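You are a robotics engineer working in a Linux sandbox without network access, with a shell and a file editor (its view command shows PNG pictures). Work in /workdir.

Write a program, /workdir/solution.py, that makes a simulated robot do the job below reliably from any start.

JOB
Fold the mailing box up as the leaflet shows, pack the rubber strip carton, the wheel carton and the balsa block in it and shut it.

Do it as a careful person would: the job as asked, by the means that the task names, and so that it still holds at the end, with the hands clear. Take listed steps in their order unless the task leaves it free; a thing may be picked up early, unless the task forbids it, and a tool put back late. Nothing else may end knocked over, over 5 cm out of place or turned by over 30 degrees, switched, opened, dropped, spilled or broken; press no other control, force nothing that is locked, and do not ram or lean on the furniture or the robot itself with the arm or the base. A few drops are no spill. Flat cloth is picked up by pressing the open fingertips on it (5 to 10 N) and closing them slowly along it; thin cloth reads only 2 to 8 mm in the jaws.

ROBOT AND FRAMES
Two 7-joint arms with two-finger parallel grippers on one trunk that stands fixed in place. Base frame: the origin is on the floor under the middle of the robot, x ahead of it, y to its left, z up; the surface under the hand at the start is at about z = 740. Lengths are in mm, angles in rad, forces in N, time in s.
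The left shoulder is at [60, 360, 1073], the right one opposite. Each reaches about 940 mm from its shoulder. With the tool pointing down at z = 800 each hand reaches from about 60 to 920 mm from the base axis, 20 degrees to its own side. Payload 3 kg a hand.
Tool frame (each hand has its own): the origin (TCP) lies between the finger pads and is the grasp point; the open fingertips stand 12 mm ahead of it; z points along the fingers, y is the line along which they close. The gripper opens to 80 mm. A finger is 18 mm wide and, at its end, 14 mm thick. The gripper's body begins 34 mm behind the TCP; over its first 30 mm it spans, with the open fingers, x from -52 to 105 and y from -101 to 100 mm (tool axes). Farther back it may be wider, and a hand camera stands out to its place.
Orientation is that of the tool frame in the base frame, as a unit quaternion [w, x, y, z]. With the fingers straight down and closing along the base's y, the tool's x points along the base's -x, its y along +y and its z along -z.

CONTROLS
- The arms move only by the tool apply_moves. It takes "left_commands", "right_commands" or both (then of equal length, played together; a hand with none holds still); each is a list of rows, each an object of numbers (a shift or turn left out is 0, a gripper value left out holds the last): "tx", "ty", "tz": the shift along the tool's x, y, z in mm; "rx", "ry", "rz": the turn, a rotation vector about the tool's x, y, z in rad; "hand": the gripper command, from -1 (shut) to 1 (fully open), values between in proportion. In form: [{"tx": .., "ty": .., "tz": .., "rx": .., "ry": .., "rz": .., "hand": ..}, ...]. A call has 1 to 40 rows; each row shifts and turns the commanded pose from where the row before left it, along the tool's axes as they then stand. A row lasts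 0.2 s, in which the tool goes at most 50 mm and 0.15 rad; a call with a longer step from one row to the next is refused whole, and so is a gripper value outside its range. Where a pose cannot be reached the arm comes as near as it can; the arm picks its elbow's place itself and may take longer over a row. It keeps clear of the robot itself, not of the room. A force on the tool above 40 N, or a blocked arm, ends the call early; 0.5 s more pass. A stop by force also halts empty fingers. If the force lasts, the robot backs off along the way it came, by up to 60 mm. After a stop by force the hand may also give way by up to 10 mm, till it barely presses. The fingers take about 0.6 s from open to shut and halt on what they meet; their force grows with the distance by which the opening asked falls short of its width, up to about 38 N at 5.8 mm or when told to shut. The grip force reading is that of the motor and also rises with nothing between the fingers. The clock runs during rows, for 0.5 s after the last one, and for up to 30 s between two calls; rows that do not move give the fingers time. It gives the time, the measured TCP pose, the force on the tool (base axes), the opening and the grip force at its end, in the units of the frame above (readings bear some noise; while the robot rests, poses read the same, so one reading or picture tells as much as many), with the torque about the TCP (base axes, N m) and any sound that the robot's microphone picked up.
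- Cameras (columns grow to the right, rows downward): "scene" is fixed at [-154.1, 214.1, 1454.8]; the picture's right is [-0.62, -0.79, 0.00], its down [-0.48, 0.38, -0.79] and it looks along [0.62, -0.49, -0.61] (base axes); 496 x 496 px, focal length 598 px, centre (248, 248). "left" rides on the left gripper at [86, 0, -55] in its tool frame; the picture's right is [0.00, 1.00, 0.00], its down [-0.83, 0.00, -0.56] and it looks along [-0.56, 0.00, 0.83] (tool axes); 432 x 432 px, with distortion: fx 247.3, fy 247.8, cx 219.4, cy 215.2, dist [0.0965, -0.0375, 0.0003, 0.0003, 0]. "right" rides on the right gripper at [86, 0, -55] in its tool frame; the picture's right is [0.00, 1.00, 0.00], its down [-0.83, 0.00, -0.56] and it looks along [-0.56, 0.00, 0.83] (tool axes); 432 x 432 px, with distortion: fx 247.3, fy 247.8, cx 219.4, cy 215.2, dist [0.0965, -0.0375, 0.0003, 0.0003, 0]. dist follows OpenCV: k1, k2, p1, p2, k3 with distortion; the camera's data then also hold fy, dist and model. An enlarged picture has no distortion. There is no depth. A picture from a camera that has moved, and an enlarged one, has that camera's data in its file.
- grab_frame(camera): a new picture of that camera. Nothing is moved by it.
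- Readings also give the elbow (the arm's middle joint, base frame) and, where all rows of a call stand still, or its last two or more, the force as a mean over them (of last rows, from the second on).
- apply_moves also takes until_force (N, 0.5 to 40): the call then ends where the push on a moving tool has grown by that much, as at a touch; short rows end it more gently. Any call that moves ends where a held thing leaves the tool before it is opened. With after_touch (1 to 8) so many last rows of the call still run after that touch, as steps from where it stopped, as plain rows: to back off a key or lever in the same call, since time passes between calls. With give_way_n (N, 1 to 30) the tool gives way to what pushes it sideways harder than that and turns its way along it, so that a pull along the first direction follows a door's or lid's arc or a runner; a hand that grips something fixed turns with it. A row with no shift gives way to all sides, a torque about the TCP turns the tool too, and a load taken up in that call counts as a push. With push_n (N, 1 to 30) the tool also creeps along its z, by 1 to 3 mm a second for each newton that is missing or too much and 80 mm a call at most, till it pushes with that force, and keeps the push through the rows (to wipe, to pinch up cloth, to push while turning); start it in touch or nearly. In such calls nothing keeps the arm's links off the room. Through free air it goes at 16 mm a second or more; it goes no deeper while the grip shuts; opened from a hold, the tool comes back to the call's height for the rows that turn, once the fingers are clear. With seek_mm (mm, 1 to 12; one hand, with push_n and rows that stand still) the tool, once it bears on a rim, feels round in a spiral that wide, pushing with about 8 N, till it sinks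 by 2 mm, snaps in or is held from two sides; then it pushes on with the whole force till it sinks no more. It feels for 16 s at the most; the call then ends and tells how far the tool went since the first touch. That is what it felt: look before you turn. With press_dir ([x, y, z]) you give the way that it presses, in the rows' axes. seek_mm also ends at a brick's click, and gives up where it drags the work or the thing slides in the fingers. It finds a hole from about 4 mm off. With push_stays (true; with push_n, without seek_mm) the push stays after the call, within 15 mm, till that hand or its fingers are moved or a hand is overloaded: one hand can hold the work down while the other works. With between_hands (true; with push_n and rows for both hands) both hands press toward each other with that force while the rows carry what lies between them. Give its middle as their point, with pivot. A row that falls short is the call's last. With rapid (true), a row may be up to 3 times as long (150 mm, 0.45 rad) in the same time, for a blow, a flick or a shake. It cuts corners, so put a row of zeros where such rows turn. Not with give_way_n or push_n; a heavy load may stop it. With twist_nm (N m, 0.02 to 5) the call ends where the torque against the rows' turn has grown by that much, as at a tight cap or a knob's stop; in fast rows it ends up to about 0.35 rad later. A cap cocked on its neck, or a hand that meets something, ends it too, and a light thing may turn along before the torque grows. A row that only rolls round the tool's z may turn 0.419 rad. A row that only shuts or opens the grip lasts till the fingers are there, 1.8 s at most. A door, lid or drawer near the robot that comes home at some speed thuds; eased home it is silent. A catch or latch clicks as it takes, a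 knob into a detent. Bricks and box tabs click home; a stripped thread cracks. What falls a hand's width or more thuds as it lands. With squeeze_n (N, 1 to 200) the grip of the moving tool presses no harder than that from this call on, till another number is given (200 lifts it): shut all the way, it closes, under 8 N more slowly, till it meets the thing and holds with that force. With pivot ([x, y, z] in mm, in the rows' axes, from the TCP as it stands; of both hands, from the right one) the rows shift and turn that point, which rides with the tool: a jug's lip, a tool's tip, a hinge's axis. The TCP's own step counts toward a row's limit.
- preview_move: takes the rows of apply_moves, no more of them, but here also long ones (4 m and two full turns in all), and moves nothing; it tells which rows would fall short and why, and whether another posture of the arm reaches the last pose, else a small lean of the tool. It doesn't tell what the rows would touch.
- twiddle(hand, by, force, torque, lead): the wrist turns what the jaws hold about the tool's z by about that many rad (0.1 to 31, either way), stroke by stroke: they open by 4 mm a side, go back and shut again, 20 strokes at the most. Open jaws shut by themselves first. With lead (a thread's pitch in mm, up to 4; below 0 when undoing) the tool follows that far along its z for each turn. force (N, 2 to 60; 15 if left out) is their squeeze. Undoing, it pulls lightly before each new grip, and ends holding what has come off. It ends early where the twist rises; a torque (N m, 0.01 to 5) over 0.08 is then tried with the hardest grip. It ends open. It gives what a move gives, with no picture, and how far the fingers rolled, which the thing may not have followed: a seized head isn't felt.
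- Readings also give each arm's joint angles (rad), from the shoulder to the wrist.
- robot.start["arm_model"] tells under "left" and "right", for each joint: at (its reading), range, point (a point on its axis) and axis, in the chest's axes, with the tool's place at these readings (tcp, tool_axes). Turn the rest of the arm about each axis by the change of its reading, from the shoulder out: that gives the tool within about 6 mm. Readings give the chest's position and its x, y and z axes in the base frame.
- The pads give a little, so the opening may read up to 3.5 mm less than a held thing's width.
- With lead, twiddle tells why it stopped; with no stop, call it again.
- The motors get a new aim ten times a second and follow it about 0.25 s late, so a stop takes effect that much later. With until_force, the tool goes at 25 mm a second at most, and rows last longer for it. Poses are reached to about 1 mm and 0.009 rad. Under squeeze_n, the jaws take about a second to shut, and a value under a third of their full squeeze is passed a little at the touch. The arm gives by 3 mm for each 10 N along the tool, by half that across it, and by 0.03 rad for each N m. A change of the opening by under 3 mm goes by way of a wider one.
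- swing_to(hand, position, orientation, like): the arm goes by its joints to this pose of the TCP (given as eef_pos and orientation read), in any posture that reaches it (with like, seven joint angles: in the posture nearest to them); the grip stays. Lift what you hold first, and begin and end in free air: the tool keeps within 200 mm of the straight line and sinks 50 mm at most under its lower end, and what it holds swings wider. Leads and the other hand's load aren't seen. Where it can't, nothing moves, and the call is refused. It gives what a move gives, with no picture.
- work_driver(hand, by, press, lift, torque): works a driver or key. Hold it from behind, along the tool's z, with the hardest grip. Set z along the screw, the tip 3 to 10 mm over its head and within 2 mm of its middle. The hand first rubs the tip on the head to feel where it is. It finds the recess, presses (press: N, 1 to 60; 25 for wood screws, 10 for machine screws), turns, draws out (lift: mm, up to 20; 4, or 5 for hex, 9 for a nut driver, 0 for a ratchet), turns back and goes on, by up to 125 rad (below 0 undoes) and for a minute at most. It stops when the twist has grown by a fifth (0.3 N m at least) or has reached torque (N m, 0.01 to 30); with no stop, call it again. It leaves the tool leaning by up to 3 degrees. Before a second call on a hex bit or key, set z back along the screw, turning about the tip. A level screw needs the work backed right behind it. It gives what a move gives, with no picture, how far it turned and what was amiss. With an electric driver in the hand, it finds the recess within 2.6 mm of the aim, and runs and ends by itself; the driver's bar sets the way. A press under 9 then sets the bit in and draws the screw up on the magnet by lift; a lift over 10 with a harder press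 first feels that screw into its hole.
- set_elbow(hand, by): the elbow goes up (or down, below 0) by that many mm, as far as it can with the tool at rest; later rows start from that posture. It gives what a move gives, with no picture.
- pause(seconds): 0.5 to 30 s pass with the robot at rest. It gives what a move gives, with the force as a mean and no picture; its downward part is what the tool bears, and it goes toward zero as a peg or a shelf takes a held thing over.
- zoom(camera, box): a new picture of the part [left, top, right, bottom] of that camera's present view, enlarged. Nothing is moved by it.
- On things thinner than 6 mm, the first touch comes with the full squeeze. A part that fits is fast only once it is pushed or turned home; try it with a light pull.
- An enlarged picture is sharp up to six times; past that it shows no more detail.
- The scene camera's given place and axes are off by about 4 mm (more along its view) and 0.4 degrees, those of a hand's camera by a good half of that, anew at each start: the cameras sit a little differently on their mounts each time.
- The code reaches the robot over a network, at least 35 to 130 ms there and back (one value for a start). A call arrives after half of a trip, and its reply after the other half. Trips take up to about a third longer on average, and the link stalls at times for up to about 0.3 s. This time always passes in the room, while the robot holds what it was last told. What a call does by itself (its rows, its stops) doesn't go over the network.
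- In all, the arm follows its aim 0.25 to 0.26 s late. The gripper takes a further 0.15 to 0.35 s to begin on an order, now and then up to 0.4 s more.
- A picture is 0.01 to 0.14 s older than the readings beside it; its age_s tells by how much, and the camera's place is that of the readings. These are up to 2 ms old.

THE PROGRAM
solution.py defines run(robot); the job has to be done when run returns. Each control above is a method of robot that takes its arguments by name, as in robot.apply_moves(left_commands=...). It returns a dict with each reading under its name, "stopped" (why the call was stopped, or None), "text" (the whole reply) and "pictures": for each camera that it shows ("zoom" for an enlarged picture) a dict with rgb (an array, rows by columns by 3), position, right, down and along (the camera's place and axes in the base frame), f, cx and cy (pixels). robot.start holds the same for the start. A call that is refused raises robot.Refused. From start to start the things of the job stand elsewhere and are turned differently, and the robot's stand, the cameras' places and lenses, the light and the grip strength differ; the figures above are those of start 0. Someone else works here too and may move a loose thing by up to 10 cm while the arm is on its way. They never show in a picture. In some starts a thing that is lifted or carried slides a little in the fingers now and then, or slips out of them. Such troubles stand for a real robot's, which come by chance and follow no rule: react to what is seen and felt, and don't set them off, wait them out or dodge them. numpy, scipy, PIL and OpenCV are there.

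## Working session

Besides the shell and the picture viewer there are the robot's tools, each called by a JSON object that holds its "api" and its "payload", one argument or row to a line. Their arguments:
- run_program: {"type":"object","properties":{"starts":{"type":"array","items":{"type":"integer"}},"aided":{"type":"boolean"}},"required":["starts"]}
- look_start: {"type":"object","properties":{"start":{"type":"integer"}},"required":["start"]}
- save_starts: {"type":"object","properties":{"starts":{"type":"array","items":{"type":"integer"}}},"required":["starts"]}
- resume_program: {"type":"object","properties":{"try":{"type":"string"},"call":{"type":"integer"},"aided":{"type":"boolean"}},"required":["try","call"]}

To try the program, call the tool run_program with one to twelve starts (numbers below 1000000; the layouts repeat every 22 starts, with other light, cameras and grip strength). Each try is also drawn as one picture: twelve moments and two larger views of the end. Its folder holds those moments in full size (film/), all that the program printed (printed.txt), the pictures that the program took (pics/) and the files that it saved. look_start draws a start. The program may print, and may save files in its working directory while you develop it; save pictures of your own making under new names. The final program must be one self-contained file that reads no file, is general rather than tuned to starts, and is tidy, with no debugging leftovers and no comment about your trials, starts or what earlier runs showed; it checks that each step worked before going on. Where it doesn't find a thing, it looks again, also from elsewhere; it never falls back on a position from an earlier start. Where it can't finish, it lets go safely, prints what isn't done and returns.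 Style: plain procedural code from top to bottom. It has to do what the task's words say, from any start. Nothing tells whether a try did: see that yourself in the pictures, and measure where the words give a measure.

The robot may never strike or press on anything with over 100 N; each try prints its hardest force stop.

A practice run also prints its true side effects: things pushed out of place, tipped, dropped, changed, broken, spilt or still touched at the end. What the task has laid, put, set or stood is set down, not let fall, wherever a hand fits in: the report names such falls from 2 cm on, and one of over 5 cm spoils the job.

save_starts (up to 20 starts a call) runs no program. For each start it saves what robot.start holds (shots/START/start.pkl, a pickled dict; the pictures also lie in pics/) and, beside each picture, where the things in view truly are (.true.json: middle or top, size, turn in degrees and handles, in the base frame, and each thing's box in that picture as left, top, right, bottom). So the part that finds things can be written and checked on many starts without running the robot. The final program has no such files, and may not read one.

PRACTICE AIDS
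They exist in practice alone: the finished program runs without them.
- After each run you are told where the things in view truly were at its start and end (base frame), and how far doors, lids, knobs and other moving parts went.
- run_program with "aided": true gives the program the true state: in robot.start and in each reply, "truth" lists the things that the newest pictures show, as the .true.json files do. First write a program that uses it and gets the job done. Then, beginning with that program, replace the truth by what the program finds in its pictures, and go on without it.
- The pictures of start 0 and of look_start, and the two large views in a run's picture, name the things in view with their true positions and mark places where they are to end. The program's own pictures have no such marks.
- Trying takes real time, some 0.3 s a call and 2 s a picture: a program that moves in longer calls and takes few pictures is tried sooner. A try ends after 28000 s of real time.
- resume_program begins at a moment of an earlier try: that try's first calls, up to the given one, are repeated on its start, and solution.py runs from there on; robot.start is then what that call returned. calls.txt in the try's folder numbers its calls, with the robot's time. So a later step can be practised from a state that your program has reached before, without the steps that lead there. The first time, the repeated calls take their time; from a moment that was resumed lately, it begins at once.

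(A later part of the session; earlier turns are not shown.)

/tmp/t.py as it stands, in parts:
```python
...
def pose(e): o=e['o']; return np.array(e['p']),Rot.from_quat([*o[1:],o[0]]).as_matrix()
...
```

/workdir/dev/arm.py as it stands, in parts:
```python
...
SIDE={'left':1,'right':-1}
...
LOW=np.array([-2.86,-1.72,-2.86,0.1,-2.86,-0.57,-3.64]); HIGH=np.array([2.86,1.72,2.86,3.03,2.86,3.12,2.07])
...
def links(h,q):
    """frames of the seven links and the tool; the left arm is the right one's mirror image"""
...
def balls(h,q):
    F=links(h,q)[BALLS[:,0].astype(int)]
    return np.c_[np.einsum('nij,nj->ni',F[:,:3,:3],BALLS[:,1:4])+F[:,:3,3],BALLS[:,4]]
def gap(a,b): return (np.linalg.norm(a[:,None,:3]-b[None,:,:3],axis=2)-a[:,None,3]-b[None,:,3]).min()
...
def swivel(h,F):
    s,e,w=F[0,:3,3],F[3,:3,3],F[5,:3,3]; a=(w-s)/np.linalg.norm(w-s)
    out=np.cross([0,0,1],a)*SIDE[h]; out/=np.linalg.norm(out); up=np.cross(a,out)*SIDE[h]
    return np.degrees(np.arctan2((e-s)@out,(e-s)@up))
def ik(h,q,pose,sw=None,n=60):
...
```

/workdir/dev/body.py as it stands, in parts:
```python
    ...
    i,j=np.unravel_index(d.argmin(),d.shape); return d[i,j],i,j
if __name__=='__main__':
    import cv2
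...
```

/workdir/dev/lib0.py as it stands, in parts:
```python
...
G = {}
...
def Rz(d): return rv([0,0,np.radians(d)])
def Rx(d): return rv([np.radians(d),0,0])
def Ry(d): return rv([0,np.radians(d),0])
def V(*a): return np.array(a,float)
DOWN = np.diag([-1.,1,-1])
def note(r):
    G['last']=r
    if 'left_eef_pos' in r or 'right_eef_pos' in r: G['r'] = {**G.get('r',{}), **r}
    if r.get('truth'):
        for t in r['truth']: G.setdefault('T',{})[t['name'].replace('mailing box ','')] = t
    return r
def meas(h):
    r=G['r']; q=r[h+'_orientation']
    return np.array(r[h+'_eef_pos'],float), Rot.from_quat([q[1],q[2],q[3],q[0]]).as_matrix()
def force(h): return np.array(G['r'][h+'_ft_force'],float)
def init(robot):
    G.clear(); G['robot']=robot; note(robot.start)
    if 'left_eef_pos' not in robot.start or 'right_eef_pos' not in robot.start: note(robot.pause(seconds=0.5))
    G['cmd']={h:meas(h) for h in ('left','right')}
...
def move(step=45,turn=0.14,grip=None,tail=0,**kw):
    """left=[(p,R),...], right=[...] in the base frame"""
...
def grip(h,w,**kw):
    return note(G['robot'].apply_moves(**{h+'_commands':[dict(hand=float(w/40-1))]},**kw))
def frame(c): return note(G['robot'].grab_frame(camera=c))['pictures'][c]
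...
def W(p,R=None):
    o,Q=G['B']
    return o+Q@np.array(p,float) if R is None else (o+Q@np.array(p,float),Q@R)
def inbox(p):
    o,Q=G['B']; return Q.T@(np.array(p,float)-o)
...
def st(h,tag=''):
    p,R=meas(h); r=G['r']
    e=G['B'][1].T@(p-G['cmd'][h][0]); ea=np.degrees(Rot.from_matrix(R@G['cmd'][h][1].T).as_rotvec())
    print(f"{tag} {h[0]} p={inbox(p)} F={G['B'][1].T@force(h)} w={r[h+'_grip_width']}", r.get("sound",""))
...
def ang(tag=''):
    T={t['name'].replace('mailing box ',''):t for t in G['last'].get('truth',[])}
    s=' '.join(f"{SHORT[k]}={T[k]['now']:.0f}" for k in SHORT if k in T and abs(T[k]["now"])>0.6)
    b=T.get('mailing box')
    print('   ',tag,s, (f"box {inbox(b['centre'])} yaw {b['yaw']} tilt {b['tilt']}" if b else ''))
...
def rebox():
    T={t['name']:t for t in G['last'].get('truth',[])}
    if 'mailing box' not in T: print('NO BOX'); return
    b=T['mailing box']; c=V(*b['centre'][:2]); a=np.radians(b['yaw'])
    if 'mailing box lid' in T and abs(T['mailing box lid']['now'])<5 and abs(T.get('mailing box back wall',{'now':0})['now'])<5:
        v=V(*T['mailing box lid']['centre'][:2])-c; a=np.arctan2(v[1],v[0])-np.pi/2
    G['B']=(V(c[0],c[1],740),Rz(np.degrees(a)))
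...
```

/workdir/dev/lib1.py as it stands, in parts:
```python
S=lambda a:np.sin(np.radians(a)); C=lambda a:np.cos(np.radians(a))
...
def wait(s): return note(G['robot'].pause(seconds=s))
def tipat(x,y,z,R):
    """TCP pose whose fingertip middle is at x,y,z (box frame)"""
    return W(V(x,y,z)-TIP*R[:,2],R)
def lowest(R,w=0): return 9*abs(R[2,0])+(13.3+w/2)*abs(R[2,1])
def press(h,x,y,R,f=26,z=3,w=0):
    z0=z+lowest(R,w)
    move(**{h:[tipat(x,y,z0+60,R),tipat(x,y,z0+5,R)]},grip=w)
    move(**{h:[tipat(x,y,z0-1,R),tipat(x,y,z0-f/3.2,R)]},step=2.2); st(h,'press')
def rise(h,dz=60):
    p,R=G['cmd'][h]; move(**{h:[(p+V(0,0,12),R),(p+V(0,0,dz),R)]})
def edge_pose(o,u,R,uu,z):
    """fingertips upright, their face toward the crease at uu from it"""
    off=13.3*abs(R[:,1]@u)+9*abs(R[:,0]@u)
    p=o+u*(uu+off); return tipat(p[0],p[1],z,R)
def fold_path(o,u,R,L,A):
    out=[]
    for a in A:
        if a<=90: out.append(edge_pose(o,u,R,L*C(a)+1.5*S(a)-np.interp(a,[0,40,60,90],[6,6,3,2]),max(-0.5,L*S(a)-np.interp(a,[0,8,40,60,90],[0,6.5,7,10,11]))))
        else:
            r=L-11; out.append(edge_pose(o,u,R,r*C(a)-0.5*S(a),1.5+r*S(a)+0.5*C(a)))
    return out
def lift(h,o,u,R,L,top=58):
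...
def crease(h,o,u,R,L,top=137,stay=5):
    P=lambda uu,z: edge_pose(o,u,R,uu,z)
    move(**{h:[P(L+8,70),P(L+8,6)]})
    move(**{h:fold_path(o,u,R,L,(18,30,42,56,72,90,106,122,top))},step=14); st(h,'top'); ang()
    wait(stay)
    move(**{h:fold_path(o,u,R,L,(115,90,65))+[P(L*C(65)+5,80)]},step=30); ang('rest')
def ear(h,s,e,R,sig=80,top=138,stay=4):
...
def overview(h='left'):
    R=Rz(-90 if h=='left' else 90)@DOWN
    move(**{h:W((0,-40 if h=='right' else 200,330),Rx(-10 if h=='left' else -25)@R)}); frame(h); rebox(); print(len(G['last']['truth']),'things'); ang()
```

```bash
cd /workdir/dev; cat > /tmp/srch.py <<'EOF'
import sys,itertools; sys.path.insert(0,'/workdir/dev')
exec(open('/workdir/dev/lib0.py').read()); exec(open('/workdir/dev/lib1.py').read())
from arm import ik,balls,gap,links,LOW,HIGH
Q0=np.array([-1.33,0.47,1.51,2.56,-0.77,0.7,-0.77])
def solve(h,poses,sw):
    q=Q0; out=[]
    for i,p in enumerate(poses):
        q,err=ik(h,q,p,sw if i==0 else None,120)
        if err>2 or (q-LOW).min()<0.08 or (HIGH-q).min()<0.08 or q[3]<0.55: return None
        out.append(balls(h,q))
    return np.vstack(out)
def lean(az,t): return Rz(az-90)@Rx(-t)@Rz(-90)@DOWN
def face(az): return Rz(az-180)@DOWN
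STANDS={'A1':(420,-250,0),'A2':(540,-250,0),'B1':(420,170,0),'B2':(540,170,0),'C':(570,120,45)}
def best(name,holders,workers,top=3):
    for k,(x,y,a) in STANDS.items():
        G['B']=(V(x,y,740),Rz(a)); res=[]
        for hh,wh in (('left','right'),('right','left')):
            H=[(n,sw,solve(hh,f(),sw)) for n,f in holders.items() for sw in (10,35,60)]
            Wk=[(n,sw,solve(wh,f(),sw)) for n,f in workers.items() for sw in (10,35,60)]
            r=sorted(((round(gap(a[2],b[2])),hh[0],a[0],a[1],b[0],b[1]) for a in H if a[2] is not None for b in Wk if b[2] is not None),reverse=True)
            r35=[x for x in r if x[3]==35 and x[5]==35]
            res+=r[:1]+r35[:1]
        print(name,k,*res)
if __name__=='__main__':
  for s in (-1,1):
    u=V(s,0,0)
    holders={(y,az):(lambda y=y,az=az:[tipat(0,y,7,lean(az,25))]) for y,az in ((45,90),(-45,-90))}
    workers={(y,az):(lambda y=y,az=az:[edge_pose(V(96.5*s,y,0),u,face(az),uu,z) for uu,z in((50,0),(20,28))]) for y,az in ((-55,-90),(55,90))}
    best(f'lift side {s}',holders,workers)
  for s in (-1,1):
    u=V(s,0,0)
    holders={(y,az):(lambda y=y,az=az:[tipat(0,y,7,lean(az,25))]) for y,az in ((235,90),(-160,-90))}
    workers={(y,az):(lambda y=y,az=az:[edge_pose(V(96.5*s,y,0),u,face(az),uu,z) for uu,z in((50,6),(-25,28))]) for y,az in ((0,-90),(0,90))}
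    best(f'crease side {s}',holders,workers)
  for s,e in ((-1,-1),(1,-1),(-1,1),(1,1)):
    holders={(y,az):(lambda y=y,az=az:[tipat(0,y,7,lean(az,25))]) for y,az in ((250,90),(130,90),(-160,-90))}
    workers={az:(lambda az=az:[tipat(x*s,y*e,30,face(az)) for x,y in((125,110),(60,40))]) for az in (-90,90)}
    best(f'ear {s} {e}',holders,workers)
EOF
python3 /tmp/srch.py
```

```text
lift side -1 A1 (-30, 'l', (45, 90), 60, (55, 90), 60) (-30, 'l', (45, 90), 35, (55, 90), 35) (64, 'r', (-45, -90), 60, (55, 90), 60) (64, 'r', (-45, -90), 35, (55, 90), 35)
lift side -1 A2 (64, 'l', (45, 90), 60, (-55, -90), 60) (64, 'l', (45, 90), 35, (-55, -90), 35) (64, 'r', (-45, -90), 60, (55, 90), 60) (47, 'r', (-45, -90), 35, (55, 90), 35)
lift side -1 B1 (64, 'l', (45, 90), 60, (-55, -90), 60) (64, 'l', (45, 90), 35, (-55, -90), 35) (64, 'r', (-45, -90), 60, (55, 90), 60) (64, 'r', (-45, -90), 35, (55, 90), 35)
lift side -1 B2 (64, 'l', (45, 90), 60, (-55, -90), 60) (64, 'l', (45, 90), 35, (-55, -90), 35) (64, 'r', (-45, -90), 60, (55, 90), 60) (64, 'r', (-45, -90), 35, (55, 90), 35)
lift side -1 C (64, 'l', (45, 90), 60, (-55, -90), 60) (64, 'l', (45, 90), 35, (-55, -90), 35) (37, 'r', (-45, -90), 60, (55, 90), 60) (26, 'r', (-45, -90), 35, (55, 90), 35)
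lift side 1 A1 (64, 'l', (45, 90), 60, (-55, -90), 60) (64, 'l', (45, 90), 35, (-55, -90), 35) (64, 'r', (-45, -90), 60, (55, 90), 60) (64, 'r', (-45, -90), 35, (55, 90), 35)
lift side 1 A2 (64, 'l', (45, 90), 60, (-55, -90), 60) (64, 'l', (45, 90), 35, (-55, -90), 35)
lift side 1 B1 (64, 'l', (45, 90), 60, (-55, -90), 60) (64, 'l', (45, 90), 35, (-55, -90), 35) (64, 'r', (-45, -90), 60, (55, 90), 60) (64, 'r', (-45, -90), 35, (55, 90), 35)
lift side 1 B2 (64, 'l', (45, 90), 60, (-55, -90), 35) (64, 'l', (45, 90), 35, (-55, -90), 35) (64, 'r', (-45, -90), 60, (55, 90), 60) (64, 'r', (-45, -90), 35, (55, 90), 35)
lift side 1 C (64, 'r', (-45, -90), 60, (55, 90), 60) (64, 'r', (-45, -90), 35, (55, 90), 35)
crease side -1 A1 (173, 'l', (235, 90), 60, (0, -90), 10) (108, 'r', (-160, -90), 60, (0, 90), 60) (88, 'r', (-160, -90), 35, (0, 90), 35)
crease side -1 A2 (173, 'l', (235, 90), 60, (0, -90), 60) (173, 'l', (235, 90), 35, (0, -90), 35) (108, 'r', (-160, -90), 60, (0, 90), 60) (81, 'r', (-160, -90), 35, (0, 90), 35)
crease side -1 B1 (173, 'l', (235, 90), 60, (0, -90), 60) (164, 'l', (235, 90), 35, (0, -90), 35) (108, 'r', (-160, -90), 60, (0, 90), 60) (108, 'r', (-160, -90), 35, (0, 90), 35)
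crease side -1 B2 (173, 'l', (235, 90), 60, (0, -90), 60) (157, 'l', (235, 90), 35, (0, -90), 35) (108, 'r', (-160, -90), 60, (0, 90), 60) (108, 'r', (-160, -90), 35, (0, 90), 35)
crease side -1 C (173, 'l', (235, 90), 60, (0, -90), 60) (173, 'l', (235, 90), 35, (0, -90), 35) (76, 'r', (-160, -90), 60, (0, 90), 60) (66, 'r', (-160, -90), 35, (0, 90), 35)
crease side 1 A1 (173, 'l', (235, 90), 60, (0, -90), 60) (173, 'l', (235, 90), 35, (0, -90), 35)
crease side 1 A2 (173, 'l', (235, 90), 60, (0, -90), 60) (173, 'l', (235, 90), 35, (0, -90), 35)
crease side 1 B1 (173, 'l', (235, 90), 60, (0, -90), 60) (173, 'l', (235, 90), 35, (0, -90), 35) (108, 'r', (-160, -90), 60, (0, 90), 60) (108, 'r', (-160, -90), 35, (0, 90), 35)
crease side 1 B2 (108, 'r', (-160, -90), 60, (0, 90), 60) (108, 'r', (-160, -90), 35, (0, 90), 35)
crease side 1 C (108, 'r', (-160, -90), 60, (0, 90), 60) (108, 'r', (-160, -90), 35, (0, 90), 35)
ear -1 -1 A1 (11, 'r', (-160, -90), 60, 90, 60) (-10, 'r', (130, 90), 35, 90, 35)
ear -1 -1 A2 (218, 'l', (250, 90), 60, -90, 60) (218, 'l', (250, 90), 35, -90, 35)
ear -1 -1 B1 (218, 'l', (250, 90), 60, -90, 60) (217, 'l', (250, 90), 35, -90, 35) (21, 'r', (-160, -90), 60, 90, 60) (21, 'r', (-160, -90), 35, 90, 35)
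ear -1 -1 B2 (218, 'l', (250, 90), 60, -90, 60) (211, 'l', (250, 90), 35, -90, 35) (21, 'r', (-160, -90), 60, 90, 60) (21, 'r', (-160, -90), 35, 90, 35)
ear -1 -1 C (218, 'l', (250, 90), 60, -90, 60) (218, 'l', (250, 90), 35, -90, 35) (-21, 'r', (-160, -90), 60, 90, 60) (-32, 'r', (-160, -90), 35, 90, 35)
ear 1 -1 A1 (218, 'l', (250, 90), 60, -90, 60) (218, 'l', (250, 90), 35, -90, 35)
ear 1 -1 A2 (218, 'l', (250, 90), 60, -90, 60) (218, 'l', (250, 90), 35, -90, 35)
ear 1 -1 B1 (218, 'l', (250, 90), 60, -90, 60) (218, 'l', (250, 90), 35, -90, 35) (21, 'r', (-160, -90), 60, 90, 60) (21, 'r', (-160, -90), 35, 90, 35)
ear 1 -1 B2 (218, 'l', (250, 90), 60, -90, 60) (218, 'l', (250, 90), 35, -90, 35) (21, 'r', (-160, -90), 60, 90, 60) (21, 'r', (-160, -90), 35, 90, 35)
ear 1 -1 C (21, 'r', (-160, -90), 60, 90, 60) (21, 'r', (-160, -90), 35, 90, 35)
ear -1 1 A1 (99, 'l', (250, 90), 35, -90, 35) (99, 'l', (250, 90), 35, -90, 35) (132, 'r', (-160, -90), 60, 90, 60) (130, 'r', (-160, -90), 35, 90, 35)
ear -1 1 A2 (99, 'l', (250, 90), 60, -90, 35) (98, 'l', (250, 90), 35, -90, 35) (132, 'r', (-160, -90), 60, 90, 60) (123, 'r', (-160, -90), 35, 90, 35)
ear -1 1 B1 (97, 'l', (250, 90), 60, -90, 60) (69, 'l', (250, 90), 35, -90, 35)
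ear -1 1 B2 (94, 'l', (250, 90), 60, -90, 60) (65, 'l', (250, 90), 35, -90, 35) (132, 'r', (-160, -90), 60, 90, 60) (132, 'r', (-160, -90), 35, 90, 35)
ear -1 1 C (98, 'l', (250, 90), 60, -90, 60) (98, 'l', (250, 90), 35, -90, 35) (117, 'r', (-160, -90), 60, 90, 60) (104, 'r', (-160, -90), 35, 90, 35)
ear 1 1 A1 (98, 'l', (250, 90), 60, -90, 60) (98, 'l', (250, 90), 35, -90, 35) (132, 'r', (-160, -90), 60, 90, 60) (132, 'r', (-160, -90), 35, 90, 35)
ear 1 1 A2 (99, 'l', (250, 90), 60, -90, 60) (98, 'l', (250, 90), 35, -90, 35) (132, 'r', (-160, -90), 60, 90, 60) (132, 'r', (-160, -90), 35, 90, 35)
ear 1 1 B1 (132, 'r', (-160, -90), 60, 90, 60) (132, 'r', (-160, -90), 35, 90, 35)
ear 1 1 B2 (132, 'r', (-160, -90), 60, 90, 60) (132, 'r', (-160, -90), 35, 90, 35)
ear 1 1 C (132, 'r', (-160, -90), 60, 90, 60) (132, 'r', (-160, -90), 35, 90, 35)
```

```bash
cd /workdir/dev; cat >> lib1.py <<'EOF'
Q0=np.array([-1.33,0.47,1.51,2.56,-0.77,0.7,-0.77])
def lean(az,t): return Rz(az-90)@Rx(-t)@Rz(-90)@DOWN
def face(az): return Rz(az-180)@DOWN
def joints(h): return np.array(G['r'][h+'_joint angles'])
def swing(h,pose,sw=45):
    q,err=ik(h,Q0,pose,sw,150); x=Rot.from_matrix(pose[1]).as_quat(); t=G['r']['t']
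    r=note(G['robot'].swing_to(hand=h,position=pose[0].tolist(),orientation=[x[3],x[0],x[1],x[2]],like=q.tolist())); G['cmd'][h]=pose
    print('swing',h,round(err,1),'took',round(r['t']-t,1),r['stopped'],joints(h)-q)
def state(tag=''):
    print('  #',tag,'t',G['r']['t'],'swivel',[round(swivel(h,links(h,joints(h)))) for h in SIDE],'gap',round(gap(balls('left',joints('left')),balls('right',joints('right')))))
def relocate(h,x,y,yaw,s=-1,at=0):
    R=face(-90 if h=='right' else 90)
    move(**{h:[tipat(101*s,at,80,R)]},grip=45); move(**{h:tipat(101*s,at,18,R)}); grip(h,0); st(h,'pinch'); ang()
    G['B']=(W((4.5*s,0,0)),G['B'][1])
    o,M=G['B']; a=np.degrees(np.arctan2(M[1,0],M[0,0])); P=[]
    for t in np.linspace(0,1,5)[1:]:
        G['B']=(o+t*(V(x,y,740)-o),Rz(a+t*(yaw-a))); P.append(tipat(96.5*s,at,18,R))
    move(**{h:P},step=25,turn=0.08); ang('moved'); grip(h,45); move(**{h:tipat(96.5*s,at,80,R)}); ang('let go')
EOF
cat > e8.py <<'EOF'
def run(robot):
    init(robot); G['B']=(V(555,170,740),Rz(-5.6))
    RL=lean(90,25); RR=face(-90)
    swing('right',tipat(-160,-120,120,RR)); swing('left',W((0,200,330),Rx(-25)@face(90)))
    frame('left'); state()
    press('left',0,45,RL); state()
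    lift('right',V(-96.5,-55,0),V(-1,0,0),RR,45); rebox(); state()
    rise('left'); press('left',0,235,RL,f=20); rebox()
    crease('right',V(-96.5,0,0),V(-1,0,0),RR,45); rebox(); state()
    rise('left'); relocate('right',500,120,0); state()
    move(right=tipat(160,-55,80,RR),grip=0)
    press('left',12,45,RL); state()
    lift('right',V(96.5,-55,0),V(1,0,0),RR,45); rebox(); state()
    rise('left'); press('left',0,250,RL,f=20); rebox()
    crease('right',V(96.5,0,0),V(1,0,0),RR,45); rebox(); state()
    for s,e in ((1,1),(-1,1),(-1,-1),(1,-1)): ear('right',s,e,RR); state()
    rise('left'); move(right=W((-60,-200,150),RR)); overview()
EOF
./mk lib0.py arm.py lib1.py e8.py
```

```text
(no output)
```

{"api": "run_program", "payload": {
  "starts": [9],
  "aided": true
}}

```text
start 9: the program ran to its end; ended at 123 s after 63 calls; force stops 1, the hardest at 40 N; side effects: none; picture: runs/022_start9/film.png
truly, at the start (base frame, mm): mailing box middle [555.0, 170.0, 741.0], turned -6.0 degrees; rubber strip carton middle [435.0, -98.0, 754.0], turned -69.0 degrees; mailing box inside top [555.0, 172.0, 743.0], turned -6.0 degrees; wheel carton middle [573.0, -171.0, 753.0], turned 136.0 degrees; balsa block middle [555.0, -82.0, 752.0], turned 163.0 degrees; mailing box back wall middle [565.0, 271.0, 741.0], turned to -0.0 degrees (shut 90.0, open 0.0); mailing box lid middle [574.0, 367.0, 741.0], turned to 0.0 degrees (shut 90.0, open 0.0); mailing box right back ear middle [683.0, 259.0, 741.0], turned to 0.0 degrees (shut 90.0, open 0.0); mailing box right lid wing middle [683.0, 359.0, 741.0], turned to 0.0 degrees (shut 90.0, open 0.0); mailing box left back ear middle [446.0, 283.0, 741.0], turned to 0.0 degrees (shut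 90.0, open 0.0); mailing box left lid wing middle [466.0, 381.0, 741.0], turned to 0.0 degrees (shut 90.0, open 0.0); polishing cloth middle [443.0, -361.0, 754.0], its own corners [[332.0, -288.0, 755.0], [358.0, -375.0, 741.0], [558.0, -382.0, 741.0], [502.0, -273.0, 741.0]], 38% lying open; mailing box lid flap middle [583.0, 459.0, 741.0], turned to 0.0 degrees (shut 90.0, open 0.0); mailing box right side middle [673.0, 158.0, 741.0], turned to 0.0 degrees (shut 90.0, open 0.0); mailing box left side middle [436.0, 182.0, 741.0], turned to 0.0 degrees (shut 90.0, open 0.0); box leaflet middle [827.0, 112.0, 873.0], turned -97.0 degrees
truly, at the end (base frame, mm): mailing box middle [605.0, 179.0, 741.0], turned 5.0 degrees; rubber strip carton middle [435.0, -98.0, 754.0], turned -69.0 degrees; mailing box inside top [605.0, 181.0, 743.0], turned 5.0 degrees; wheel carton middle [573.0, -171.0, 753.0], turned 136.0 degrees; balsa block middle [555.0, -82.0, 752.0], turned 163.0 degrees; mailing box inner wall middle [620.0, 27.0, 742.0], turned to -0.0 degrees (shut 90.0, open 0.0); mailing box wall top middle [617.0, 52.0, 742.0], turned to 0.1 degrees (shut 90.0, open 0.0); mailing box left front ear middle [497.0, 64.0, 747.0], turned to -0.0 degrees (shut 90.0, open 0.0); mailing box front wall middle [615.0, 78.0, 741.0], turned to -0.0 degrees (shut 90.0, open 0.0); mailing box right front ear middle [734.0, 86.0, 742.0], turned to 0.9 degrees (shut 90.0, open 0.0); mailing box left side middle [488.0, 168.0, 747.0], turned to 14.7 degrees (shut 90.0, open 0.0); mailing box right side middle [724.0, 190.0, 742.0], turned to 1.2 degrees (shut 90.0, open 0.0); box leaflet middle [864.0, 116.0, 873.0], turned -95.0 degrees; mailing box lid middle [587.0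, 376.0, 741.0], turned to -0.0 degrees (shut 90.0, open 0.0); mailing box left back ear middle [479.0, 269.0, 748.0], turned to 1.2 degrees (shut 90.0, open 0.0); mailing box back wall middle [596.0, 280.0, 741.0], turned to 0.0 degrees (shut 90.0, open 0.0)
truly, parts that move: mailing box back wall turns from 90 (shut) to 0 (open) degrees: -0 at the start, -0 to 3.1 on the way, 0 at the end; mailing box lid turns from 90 (shut) to 0 (open) degrees: 0 at the start, -0.1 to 2.1 on the way, -0 at the end; mailing box right back ear turns from 90 (shut) to 0 (open) degrees: 0 at the start, 0 to 2.7 on the way, 1.2 at the end; mailing box right lid wing turns from 90 (shut) to 0 (open) degrees: 0 at the start, 0 to 0.3 on the way, 0.3 at the end; mailing box left back ear turns from 90 (shut) to 0 (open) degrees: 0 at the start, 0 to 1.4 on the way, 1.2 at the end; mailing box left lid wing turns from 90 (shut) to 0 (open) degrees: 0 at the start, 0 to 0.2 on the way, 0.2 at the end; mailing box lid flap turns from 90 (shut) to 0 (open) degrees: 0 at the start, 0 to 0.3 on the way, 0.3 at the end; mailing box right side turns from 90 (shut) to 0 (open) degrees: 0 at the start, 0 to 1.3 on the way, 1.2 at the end
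yaw 5.0 tilt 0
    rest LS=8 RS=1 RFE=1 LBE=1 box [105.  59.   1.] yaw 5.0 tilt 0
top r p=[132.8 -54.5  40.7] F=[ 0.7 -0.1  0.9] w=0.0 
     LS=8 RS=1 RFE=1 LBE=1 box [105.  59.   1.] yaw 5.0 tilt 0
    rest LS=8 RS=1 RFE=1 LBE=1 box [105.  59.   1.] yaw 5.0 tilt 0
  #  t 65.9 swivel [33, 50] gap 88
press l p=[  0.3 254.3  17.8] F=[-3.4 -2.1 13. ] w=0.0 
  short: ['right hand out of reach, approached as far as the arm can: row 2 (row 2: the arm is stretched; short by 12.0 mm and 0.0 rad)']
  short: ['right hand out of reach, approached as far as the arm can: row 1 (row 1: the arm is stretched; short by 12.0 mm and 0.0 rad)']
top r p=[ 94.5 -67.5  84.9] F=[-0.1 -0.2  0.3] w=0.0 
     RS=1 RFE=1 box [0. 0. 1.] yaw 5.0 tilt 0
  short: ['right hand out of reach, approached as far as the arm can: row 1 (row 1: the arm is stretched; short by 25.0 mm and 0.017 rad)']
    rest RS=1 RFE=1 box [0. 0. 1.] yaw 5.0 tilt 0
  #  t 80.2 swivel [41, -130] gap 251
  short: ['right hand out of reach, approached as far as the arm can: row 1 (row 1: the arm is stretched; short by 43.0 mm and 0.017 rad)']
  short: ['right hand out of reach, approached as far as the arm can: row 1 (row 1: the arm is stretched; short by 19.0 mm and 0.0 rad)']
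ear r p=[ 93.6 -64.   82.8] F=[-0.5 -0.4 -0.5] w=0.0 
     RS=1 RFE=1 box [0. 0. 1.] yaw 5.0 tilt 0
  short: ['right hand out of reach, approached as far as the arm can: row 1 (row 1: the arm is stretched; short by 37.0 mm and 0.017 rad)']
    rest RS=1 RFE=1 box [0. 0. 1.] yaw 5.0 tilt 0
  #  t 87.8 swivel [41, 46] gap 248
ear r p=[-66.4  61.4  45.7] F=[0.8 0.5 0.1] w=0.0 
     LS=15 LBE=1 box [0. 0. 1.] yaw 5.0 tilt 0
    rest LS=15 LBE=1 RBE=1 box [0. 0. 1.] yaw 5.0 tilt 0
  #  t 98.7 swivel [41, 38] gap 82
ear r p=[-67.4 -60.9  44.8] F=[-0.   0.9 -0.5] w=0.0 
     LS=15 box [0. 0. 1.] yaw 5.0 tilt 0
    rest LS=15 box [0. 0. 1.] yaw 5.0 tilt 0
  #  t 109.1 swivel [41, 30] gap 278
  short: ['right hand out of reach, approached as far as the arm can: row 5 (row 5: the arm is stretched; short by 9.0 mm and 0.0 rad)']
  stopped: stopped in row 2 (right hand): the force on the tool passed its limit at 40 N (the readings are from after the stop); the commanded pose is now the measured one
ear r p=[ 119.6 -107.    84.1] F=[-0.4  0.3  0.1] w=11.9 
     RS=1 RFE=1 box [0. 0. 1.] yaw 5.0 tilt 0
    rest RS=1 RFE=1 box [0. 0. 1.] yaw 5.0 tilt 0
  #  t 118.8 swivel [41, 36] gap 291
16 things
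     LS=15 RS=1 RFE=1 LBE=1 box [0. 0. 1.] yaw 5.0 tilt 0
```

```bash
cat /workdir/runs/022*/printed.txt | head -22
```

```text
swing right 0.1 took 2.6 None [ 0. -0. -0.  0.  0. -0. -0.]
swing left 0.0 took 3.7 None [-0.  0.  0.  0. -0. -0.  0.]
  #  t 6.3 swivel [46, 42] gap 282
press l p=[ 1.1 50.1 17.5] F=[-3.2  2.2 21.6] w=0.0 
  #  t 10.7 swivel [39, 42] gap 117
edge r p=[-154.2  -54.8   12.4] F=[-9.3 -2.8  4.1] w=0.0 
up r p=[-144.5  -56.2   32.7] F=[-10.2  -5.1  -0.9] w=0.0 
     LS=27 box [4.  0.4 1. ] yaw -5.0 tilt 0
    rest LS=7 box [4.  0.4 1. ] yaw -5.0 tilt 0
top r p=[-135.5  -55.6   40.2] F=[-7.8 -3.2  1.9] w=0.0 
     LS=46 box [4.  0.4 1. ] yaw -4.0 tilt 0
    rest LS=18 box [4.  0.4 1. ] yaw -4.0 tilt 0
  #  t 22.8 swivel [39, 44] gap 66
press l p=[ -0.1 239.6  17.7] F=[-3.9 -0.3 13.2] w=0.0 
top r p=[-87.   -2.1  37.8] F=[-7.  -9.2  4.6] w=0.0 
     LS=41 LBE=1 RBE=3 BW=3 box [56.8 17.4  6. ] yaw 7.0 tilt 3
    rest LS=20 LBE=1 RBE=2 BW=2 LID=2 box [55.9 16.3  9. ] yaw 7.0 tilt 4
  #  t 38.8 swivel [42, 47] gap 166
pinch r p=[-100.7   -0.5   28.4] F=[0.2 0.2 0.4] w=0.0 
     LS=20 LBE=1 box [-7.2 -1.1  2. ] yaw 5.0 tilt 0
    moved LS=18 LBE=1 RBE=1 box [105.  59.   1.] yaw 5.0 tilt 0
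    let go LS=18 LBE=1 RBE=1 box [105.  59.   1.] yaw 5.0 tilt 0
```

```bash
cd /workdir/dev; cat >> lib1.py <<'EOF'
def press(h,x,y,R,f=26,z=3,w=0):
    z0=z+lowest(R,w)
    move(**{h:[tipat(x,y,z0+60,R),tipat(x,y,z0+4,R)]},grip=w)
    move(**{h:[tipat(x,y,z0-1,R),tipat(x,y,z0-f/3.3,R)]},step=2.2)
    if force(h)[2]<f-3:
        p=G['cmd'][h][0]; move(**{h:(p-V(0,0,min(5,(f-force(h)[2])/3)),R)},step=2.2)
    st(h,'press')
def fold_up(h,o,u,R,L,top=137,stay=5):
    P=lambda uu,z: edge_pose(o,u,R,uu,z)
    move(**{h:[P(L+6,70),P(L+6,4)]},grip=0)
    move(**{h:[P(L+5,-1),P(L-4,-1)]},step=2); st(h,'edge')
    e=(inbox(meas(h)[0])-o)@u-13.3-L; f=(G['B'][1].T@force(h))@u
    print('edge off by',round(e,1),'f',round(f,1)); o=o+u*e
    move(**{h:[P(L*C(a)-8.5,L*S(a)-1) for a in (0,4,8,14,20,26,32)]},step=6); st(h,'up'); ang()
    move(**{h:[P(L+4,L*S(32)),P(L+6,4)]},step=12)
    move(**{h:[P(L+4,-0.5),P(L-5,-0.5)]},step=3.5); ang('rest')
    o=o-u*3
    move(**{h:fold_path(o,u,R,L,[a for a in (8,14,20,26,32,40,48,58,70,82,95,110,122,134) if a<top-3]+[top])},step=10); st(h,'top'); ang()
    if stay: wait(stay)
    move(**{h:fold_path(o,u,R,L,[a for a in (115,90,65) if a<top])+[P(L*C(45)+5,L*S(45)),P(L*C(45)+5,80)]},step=30); ang('rest')
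EOF
cat > e8.py <<'EOF'
def run(robot):
    init(robot); G['B']=(V(555,170,740),Rz(-5.6))
    RL=lean(90,25); RR=face(-90)
    swing('right',tipat(-160,-120,120,RR)); swing('left',W((0,200,330),Rx(-25)@face(90)))
    frame('left'); state()
    press('left',55,45,Ry(-14)@RL); state()
    fold_up('right',V(-96.5,-50,0),V(-1,0,0),RR,45); rebox(); state()
    rise('left'); move(left=tipat(0,160,120,RL)); relocate('right',490,120,0); state()
    move(right=tipat(160,-55,80,RR),grip=0)
    press('left',-55,45,Ry(14)@RL); state()
    fold_up('right',V(96.5,-50,0),V(1,0,0),RR,45); rebox(); state()
    rise('left'); press('left',0,250,RL); rebox()
    for s,e in ((1,1),(-1,1),(-1,-1),(1,-1)): ear('right',s,e,RR); state()
    rise('left'); move(right=W((-60,-200,150),RR)); overview()
EOF
./mk lib0.py arm.py lib1.py e8.py
```

```text
(no output)
```

{"api": "run_program", "payload": {
  "starts": [9],
  "aided": true
}}

```text
start 9: the program ran to its end; ended at 122 s after 58 calls; force stops 0; side effects: none; picture: runs/023_start9/film.png
truly, at the start (base frame, mm): mailing box middle [555.0, 170.0, 741.0], turned -6.0 degrees; rubber strip carton middle [435.0, -98.0, 754.0], turned -69.0 degrees; mailing box inside top [555.0, 172.0, 743.0], turned -6.0 degrees; wheel carton middle [573.0, -171.0, 753.0], turned 136.0 degrees; balsa block middle [555.0, -82.0, 752.0], turned 163.0 degrees; mailing box back wall middle [565.0, 271.0, 741.0], turned to -0.0 degrees (shut 90.0, open 0.0); mailing box lid middle [574.0, 367.0, 741.0], turned to 0.0 degrees (shut 90.0, open 0.0); mailing box right back ear middle [683.0, 259.0, 741.0], turned to 0.0 degrees (shut 90.0, open 0.0); mailing box right lid wing middle [683.0, 359.0, 741.0], turned to 0.0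 degrees (shut 90.0, open 0.0); mailing box left back ear middle [446.0, 283.0, 741.0], turned to 0.0 degrees (shut 90.0, open 0.0); mailing box left lid wing middle [466.0, 381.0, 741.0], turned to 0.0 degrees (shut 90.0, open 0.0); polishing cloth middle [443.0, -361.0, 754.0], its own corners [[332.0, -288.0, 755.0], [358.0, -375.0, 741.0], [558.0, -382.0, 741.0], [502.0, -273.0, 741.0]], 38% lying open; mailing box lid flap middle [583.0, 459.0, 741.0], turned to 0.0 degrees (shut 90.0, open 0.0); mailing box right side middle [673.0, 158.0, 741.0], turned to 0.0 degrees (shut 90.0, open 0.0); mailing box left side middle [436.0, 182.0, 741.0], turned to 0.0 degrees (shut 90.0, open 0.0); box leaflet middle [827.0, 112.0, 873.0], turned -97.0 degrees
truly, at the end (base frame, mm): mailing box middle [485.0, 118.0, 742.0], turned -2.0 degrees; rubber strip carton middle [435.0, -99.0, 754.0], turned -69.0 degrees; mailing box inside top [485.0, 120.0, 743.0], turned -2.0 degrees; wheel carton middle [573.0, -171.0, 753.0], turned 136.0 degrees; balsa block middle [554.0, -85.0, 752.0], turned 168.0 degrees; mailing box inner wall middle [480.0, -35.0, 742.0], turned to -0.0 degrees (shut 90.0, open 0.0); mailing box left front ear middle [406.0, 40.0, 771.0], turned to 80.1 degrees (shut 90.0, open 0.0); mailing box wall top middle [481.0, -10.0, 742.0], turned to -0.0 degrees (shut 90.0, open 0.0); mailing box front wall middle [482.0, 16.0, 742.0], turned to 0.2 degrees (shut 90.0, open 0.0); mailing box right front ear middle [558.0, 35.0, 771.0], turned to 80.8 degrees (shut 90.0, open 0.0); mailing box left side middle [382.0, 121.0, 763.0], turned to 72.9 degrees (shut 90.0, open 0.0); mailing box right side middle [588.0, 114.0, 763.0], turned to 74.6 degrees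 (shut 90.0, open 0.0); mailing box left back ear middle [409.0, 200.0, 770.0], turned to 81.3 degrees (shut 90.0, open 0.0); polishing cloth middle [443.0, -361.0, 754.0], its own corners [[332.0, -288.0, 755.0], [358.0, -375.0, 741.0], [558.0, -382.0, 741.0], [502.0, -273.0, 741.0]], 38% lying open; mailing box lid middle [492.0, 316.0, 742.0], turned to 0.0 degrees (shut 90.0, open 0.0); mailing box right back ear middle [566.0, 195.0, 770.0], turned to 80.0 degrees (shut 90.0, open 0.0)
truly, parts that move: mailing box back wall turns from 90 (shut) to 0 (open) degrees: -0 at the start, -0.8 to 0.2 on the way, -0 at the end; mailing box lid turns from 90 (shut) to 0 (open) degrees: 0 at the start, -0.2 to 0.6 on the way, 0 at the end; mailing box right back ear turns from 90 (shut) to 0 (open) degrees: 0 at the start, -1.5 to 140.7 on the way, 80 at the end; mailing box right lid wing turns from 90 (shut) to 0 (open) degrees: 0 at the start, 0 to 0.2 on the way, 0.2 at the end; mailing box left back ear turns from 90 (shut) to 0 (open) degrees: 0 at the start, 0 to 142.3 on the way, 81.3 at the end; mailing box left lid wing turns from 90 (shut) to 0 (open) degrees: 0 at the start, 0 to 0.2 on the way, 0.2 at the end; mailing box lid flap turns from 90 (shut) to 0 (open) degrees: 0 at the start, 0 to 0.3 on the way, 0.3 at the end; mailing box right side turns from 90 (shut) to 0 (open) degrees: 0 at the start, 0 to 135.1 on the way, 74.6 at the end
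.  0.  0.  0. -0. -0.  0.]
  #  t 6.3 swivel [46, 42] gap 282
press l p=[53.4 51.6 17.5] F=[-4.2  4.2 21.9] w=0.0 
  #  t 11.7 swivel [31, 42] gap 113
edge r p=[-154.8  -49.7   12.2] F=[-8.7 -2.   4. ] w=0.1 
edge off by -0.0 f 8.7
up r p=[-144.6  -51.4   33.4] F=[-9.3 -5.8 -0.4] w=0.1 
     LS=27 box [4.  0.4 1. ] yaw -5.0 tilt 0
    rest LS=8 box [4.  0.4 1. ] yaw -5.0 tilt 0
top r p=[-83.9 -49.5  38.4] F=[0.2 0.1 5.2] w=0.1 
     LS=132 box [ 4.1 -0.6  1. ] yaw -4.0 tilt 0
    rest LS=76 box [ 4.1 -0.6  1. ] yaw -4.0 tilt 0
  #  t 31.6 swivel [31, 45] gap 44
pinch r p=[-99.7  -0.3  30.6] F=[1.2 1.5 1.7] w=2.6 
     LS=90 box [-3.  -0.2  1. ] yaw -4.0 tilt 0
    moved LS=90 box [-1. -1.  2.] yaw 0.0 tilt 0
    let go LS=77 box [-1. -1.  1.] yaw 0.0 tilt 0
  #  t 43.0 swivel [41, 45] gap 169
press l p=[-51.6  50.3  17.7] F=[-1.8 -1.4 25.4] w=0.0 
  #  t 49.8 swivel [36, 49] gap 117
edge r p=[153.3 -50.8  12.4] F=[ 6.3  1.1 -0.5] w=0.1 
edge off by -1.5 f 6.3
up r p=[143.2 -54.2  36.2] F=[10.5 -3.6  1.1] w=0.1 
     LS=76 RS=32 box [-3. -2.  1.] yaw -1.0 tilt 0
    rest LS=76 RS=11 box [-3. -2.  1.] yaw -1.0 tilt 0
top r p=[ 80.5 -49.6  39.8] F=[0.4 0.1 5.7] w=0.1 
     LS=76 RS=135 RFE=-1 RBE=-1 box [-4. -2.  1.] yaw -2.0 tilt 0
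    rest LS=76 RS=78 RFE=-1 RBE=-1 box [-4. -2.  1.] yaw -2.0 tilt 0
  #  t 68.7 swivel [36, 49] gap 100
press l p=[  1.1 256.4  17.4] F=[-4.2  1.6 27.3] w=0.0 
  short: ['right hand out of reach, approached as far as the arm can: row 6 (row 6: the arm is stretched; short by 9.0 mm and 0.0 rad)']
ear r p=[67.2 60.8 44.8] F=[-0.1  1.5  0.1] w=0.1 
     LS=76 RS=80 RFE=-1 RBE=141 BW=-1 box [0. 0. 2.] yaw -2.0 tilt 0
    rest LS=76 RS=76 RFE=-1 RBE=80 box [0. 0. 2.] yaw -2.0 tilt 0
  #  t 85.2 swivel [37, 42] gap 115
ear r p=[-68.4  60.3  43. ] F=[0.2 1.2 1.5] w=0.1 
     LS=79 RS=76 LBE=142 RBE=80 box [0. 0. 2.] yaw -2.0 tilt 0
    rest LS=74 RS=76 LBE=81 RBE=80 box [0. 0. 2.] yaw -2.0 tilt 0
  #  t 95.5 swivel [37, 38] gap 84
ear r p=[-67.5 -61.2  43.5] F=[-0.2  0.6 -0.5] w=0.1 
     LS=78 LFE=141 LBE=81 box [0. 0. 1.] yaw -2.0 tilt 0
    rest LS=73 LFE=80 LBE=81 box [0. 0. 2.] yaw -2.0 tilt 0
  #  t 106.4 swivel [37, 28] gap 278
ear r p=[ 67.5 -61.   44.4] F=[-0.9 -0.6  0.5] w=0.1 
     RS=80 LFE=80 RFE=142 RBE=80 box [-1. -0.  1.] yaw -2.0 tilt 0
    rest RS=75 LFE=80 RFE=81 box [-1. -0.  1.] yaw -2.0 tilt 0
  #  t 116.8 swivel [37, 35] gap 291
16 things
     LS=73 RS=75 LFE=80 RFE=81 LBE=81 RBE=80 box [0. 0. 2.] yaw -2.0 tilt 0
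```

```bash
cat /workdir/runs/023*/printed.txt | head -28
```

```text
swing right 0.1 took 2.6 None [ 0. -0. -0.  0.  0. -0. -0.]
swing left 0.0 took 3.7 None [-0.  0.  0.  0. -0. -0.  0.]
  #  t 6.3 swivel [46, 42] gap 282
press l p=[53.4 51.6 17.5] F=[-4.2  4.2 21.9] w=0.0 
  #  t 11.7 swivel [31, 42] gap 113
edge r p=[-154.8  -49.7   12.2] F=[-8.7 -2.   4. ] w=0.1 
edge off by -0.0 f 8.7
up r p=[-144.6  -51.4   33.4] F=[-9.3 -5.8 -0.4] w=0.1 
     LS=27 box [4.  0.4 1. ] yaw -5.0 tilt 0
    rest LS=8 box [4.  0.4 1. ] yaw -5.0 tilt 0
top r p=[-83.9 -49.5  38.4] F=[0.2 0.1 5.2] w=0.1 
     LS=132 box [ 4.1 -0.6  1. ] yaw -4.0 tilt 0
    rest LS=76 box [ 4.1 -0.6  1. ] yaw -4.0 tilt 0
  #  t 31.6 swivel [31, 45] gap 44
pinch r p=[-99.7  -0.3  30.6] F=[1.2 1.5 1.7] w=2.6 
     LS=90 box [-3.  -0.2  1. ] yaw -4.0 tilt 0
    moved LS=90 box [-1. -1.  2.] yaw 0.0 tilt 0
    let go LS=77 box [-1. -1.  1.] yaw 0.0 tilt 0
  #  t 43.0 swivel [41, 45] gap 169
press l p=[-51.6  50.3  17.7] F=[-1.8 -1.4 25.4] w=0.0 
  #  t 49.8 swivel [36, 49] gap 117
edge r p=[153.3 -50.8  12.4] F=[ 6.3  1.1 -0.5] w=0.1 
edge off by -1.5 f 6.3
up r p=[143.2 -54.2  36.2] F=[10.5 -3.6  1.1] w=0.1 
     LS=76 RS=32 box [-3. -2.  1.] yaw -1.0 tilt 0
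    rest LS=76 RS=11 box [-3. -2.  1.] yaw -1.0 tilt 0
top r p=[ 80.5 -49.6  39.8] F=[0.4 0.1 5.7] w=0.1 
     LS=76 RS=135 RFE=-1 RBE=-1 box [-4. -2.  1.] yaw -2.0 tilt 0
```

```bash
cd /workdir/dev; tail -3 ../runs/023_start9/calls.txt; cat >> lib1.py <<'EOF'
def take_wall(h,s,y,R,sig=75):
    x=s*(96.5+25*C(sig))
    move(**{h:[tipat(x,y,85,R)]},grip=45); move(**{h:tipat(x,y,23,R)}); grip(h,0); st(h,'pinch')
    G['B']=(W((x-96.5*s,0,0)),G['B'][1])
def carry(h,s,y,R,X,Y,yaw,z=23):
    o,M=G['B']; a=np.degrees(np.arctan2(M[1,0],M[0,0])); P=[]
    for t in np.linspace(0,1,5)[1:]:
        G['B']=(o+t*(V(X,Y,740)-o),Rz(a+t*(yaw-a))); P.append(tipat(96.5*s,y,z,R))
    move(**{h:P},step=25,turn=0.08); ang('moved')
def roll_pose(x,R,psi,r,push=2):
    c=V(np.interp(psi,[-90,0,90],[-79,-74.3,-72.3]),np.interp(psi,[-90,0,90],[50,51.2,46.5]))
    p=c+r*V(C(psi),-S(psi))+(1.5-push)*V(S(psi),C(psi))
    return tipat(x,p[0]+9*np.sign(psi),p[1],R)
EOF
cat > e11.py <<'EOF'
def run(robot):
    init(robot); frame('left'); rebox()
    RH=lean(90,15); RR=face(-90); h='right'
    take_wall('left',-1,30,RH); ang()
    carry('left',-1,30,RH,490,165,0)
    move(left=tipat(-96.5,30,16.5,RH),step=2.5); st('left','down'); ang()
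    o=V(-50,-79,0); u=V(0,-1,0); L=97
    P=lambda uu,z: edge_pose(o,u,RR,uu,z)
    move(**{h:[P(L+8,70),P(L+8,4)]},grip=0)
    move(**{h:[P(L+7,-1),P(L-4,-1)]},step=2); st(h,'edge')
    e=(inbox(meas(h)[0])-o)@u-9-L; print('edge off by',e); L+=e
    move(**{h:[P(L*C(a)-7.5,L*S(a)-1) for a in (0,2,5,10,15,20,25,30)]},step=7); st(h,'up'); ang(); st('left')
    move(**{h:[P(L+2,L*S(30)),P(L+6,4)]},step=15); ang('rest')
    move(**{h:[P(L+4,-0.5),P(L-4,-0.5)]},step=3.5); st(h,'edge')
    Q=lambda a:edge_pose(o+V(np.interp(a,[50,90],[0,40]),0,0),u,RR,L*C(a)-np.interp(a,[0,35,60,90],[5,6,4,0]),max(-0.5,L*S(a)-np.interp(a,[0,4,35,60,90],[0,7,8,12,13])))
    move(**{h:[Q(a) for a in (4,10,20,30,40,50)]},step=12); st(h,'50'); ang()
    move(**{h:[Q(a) for a in (60,75,90)]},step=15); st(h,'90'); ang()
    for A in (((-75,37,-5),(-55,38,5)),((-35,39,15),(-12,39,25)),((10,23,25),(28,25,25)),((45,28,25),(60,30,25)),((75,30,25),(90,30,25))):
        move(**{h:[roll_pose(x,RR,psi,r) for psi,r,x in A]},step=10); st(h,A[-1][0]); ang(); state()
    for push in (5,8):
        move(**{h:roll_pose(25,RR,90,30,push)},step=2); st(h,push); ang()
    move(**{h:[roll_pose(25,RR,90,30,-8),tipat(25,-45,90,RR)]},step=15); ang('rest')
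    move(right=W((-30,-230,150),RR)); grip('left',45); rise('left',100); ang('free'); overview()
EOF
./mk lib0.py arm.py lib1.py e11.py
```

```text
56 119.7 s apply_moves
57 121.4 s apply_moves
58 121.5 s grab_frame
```

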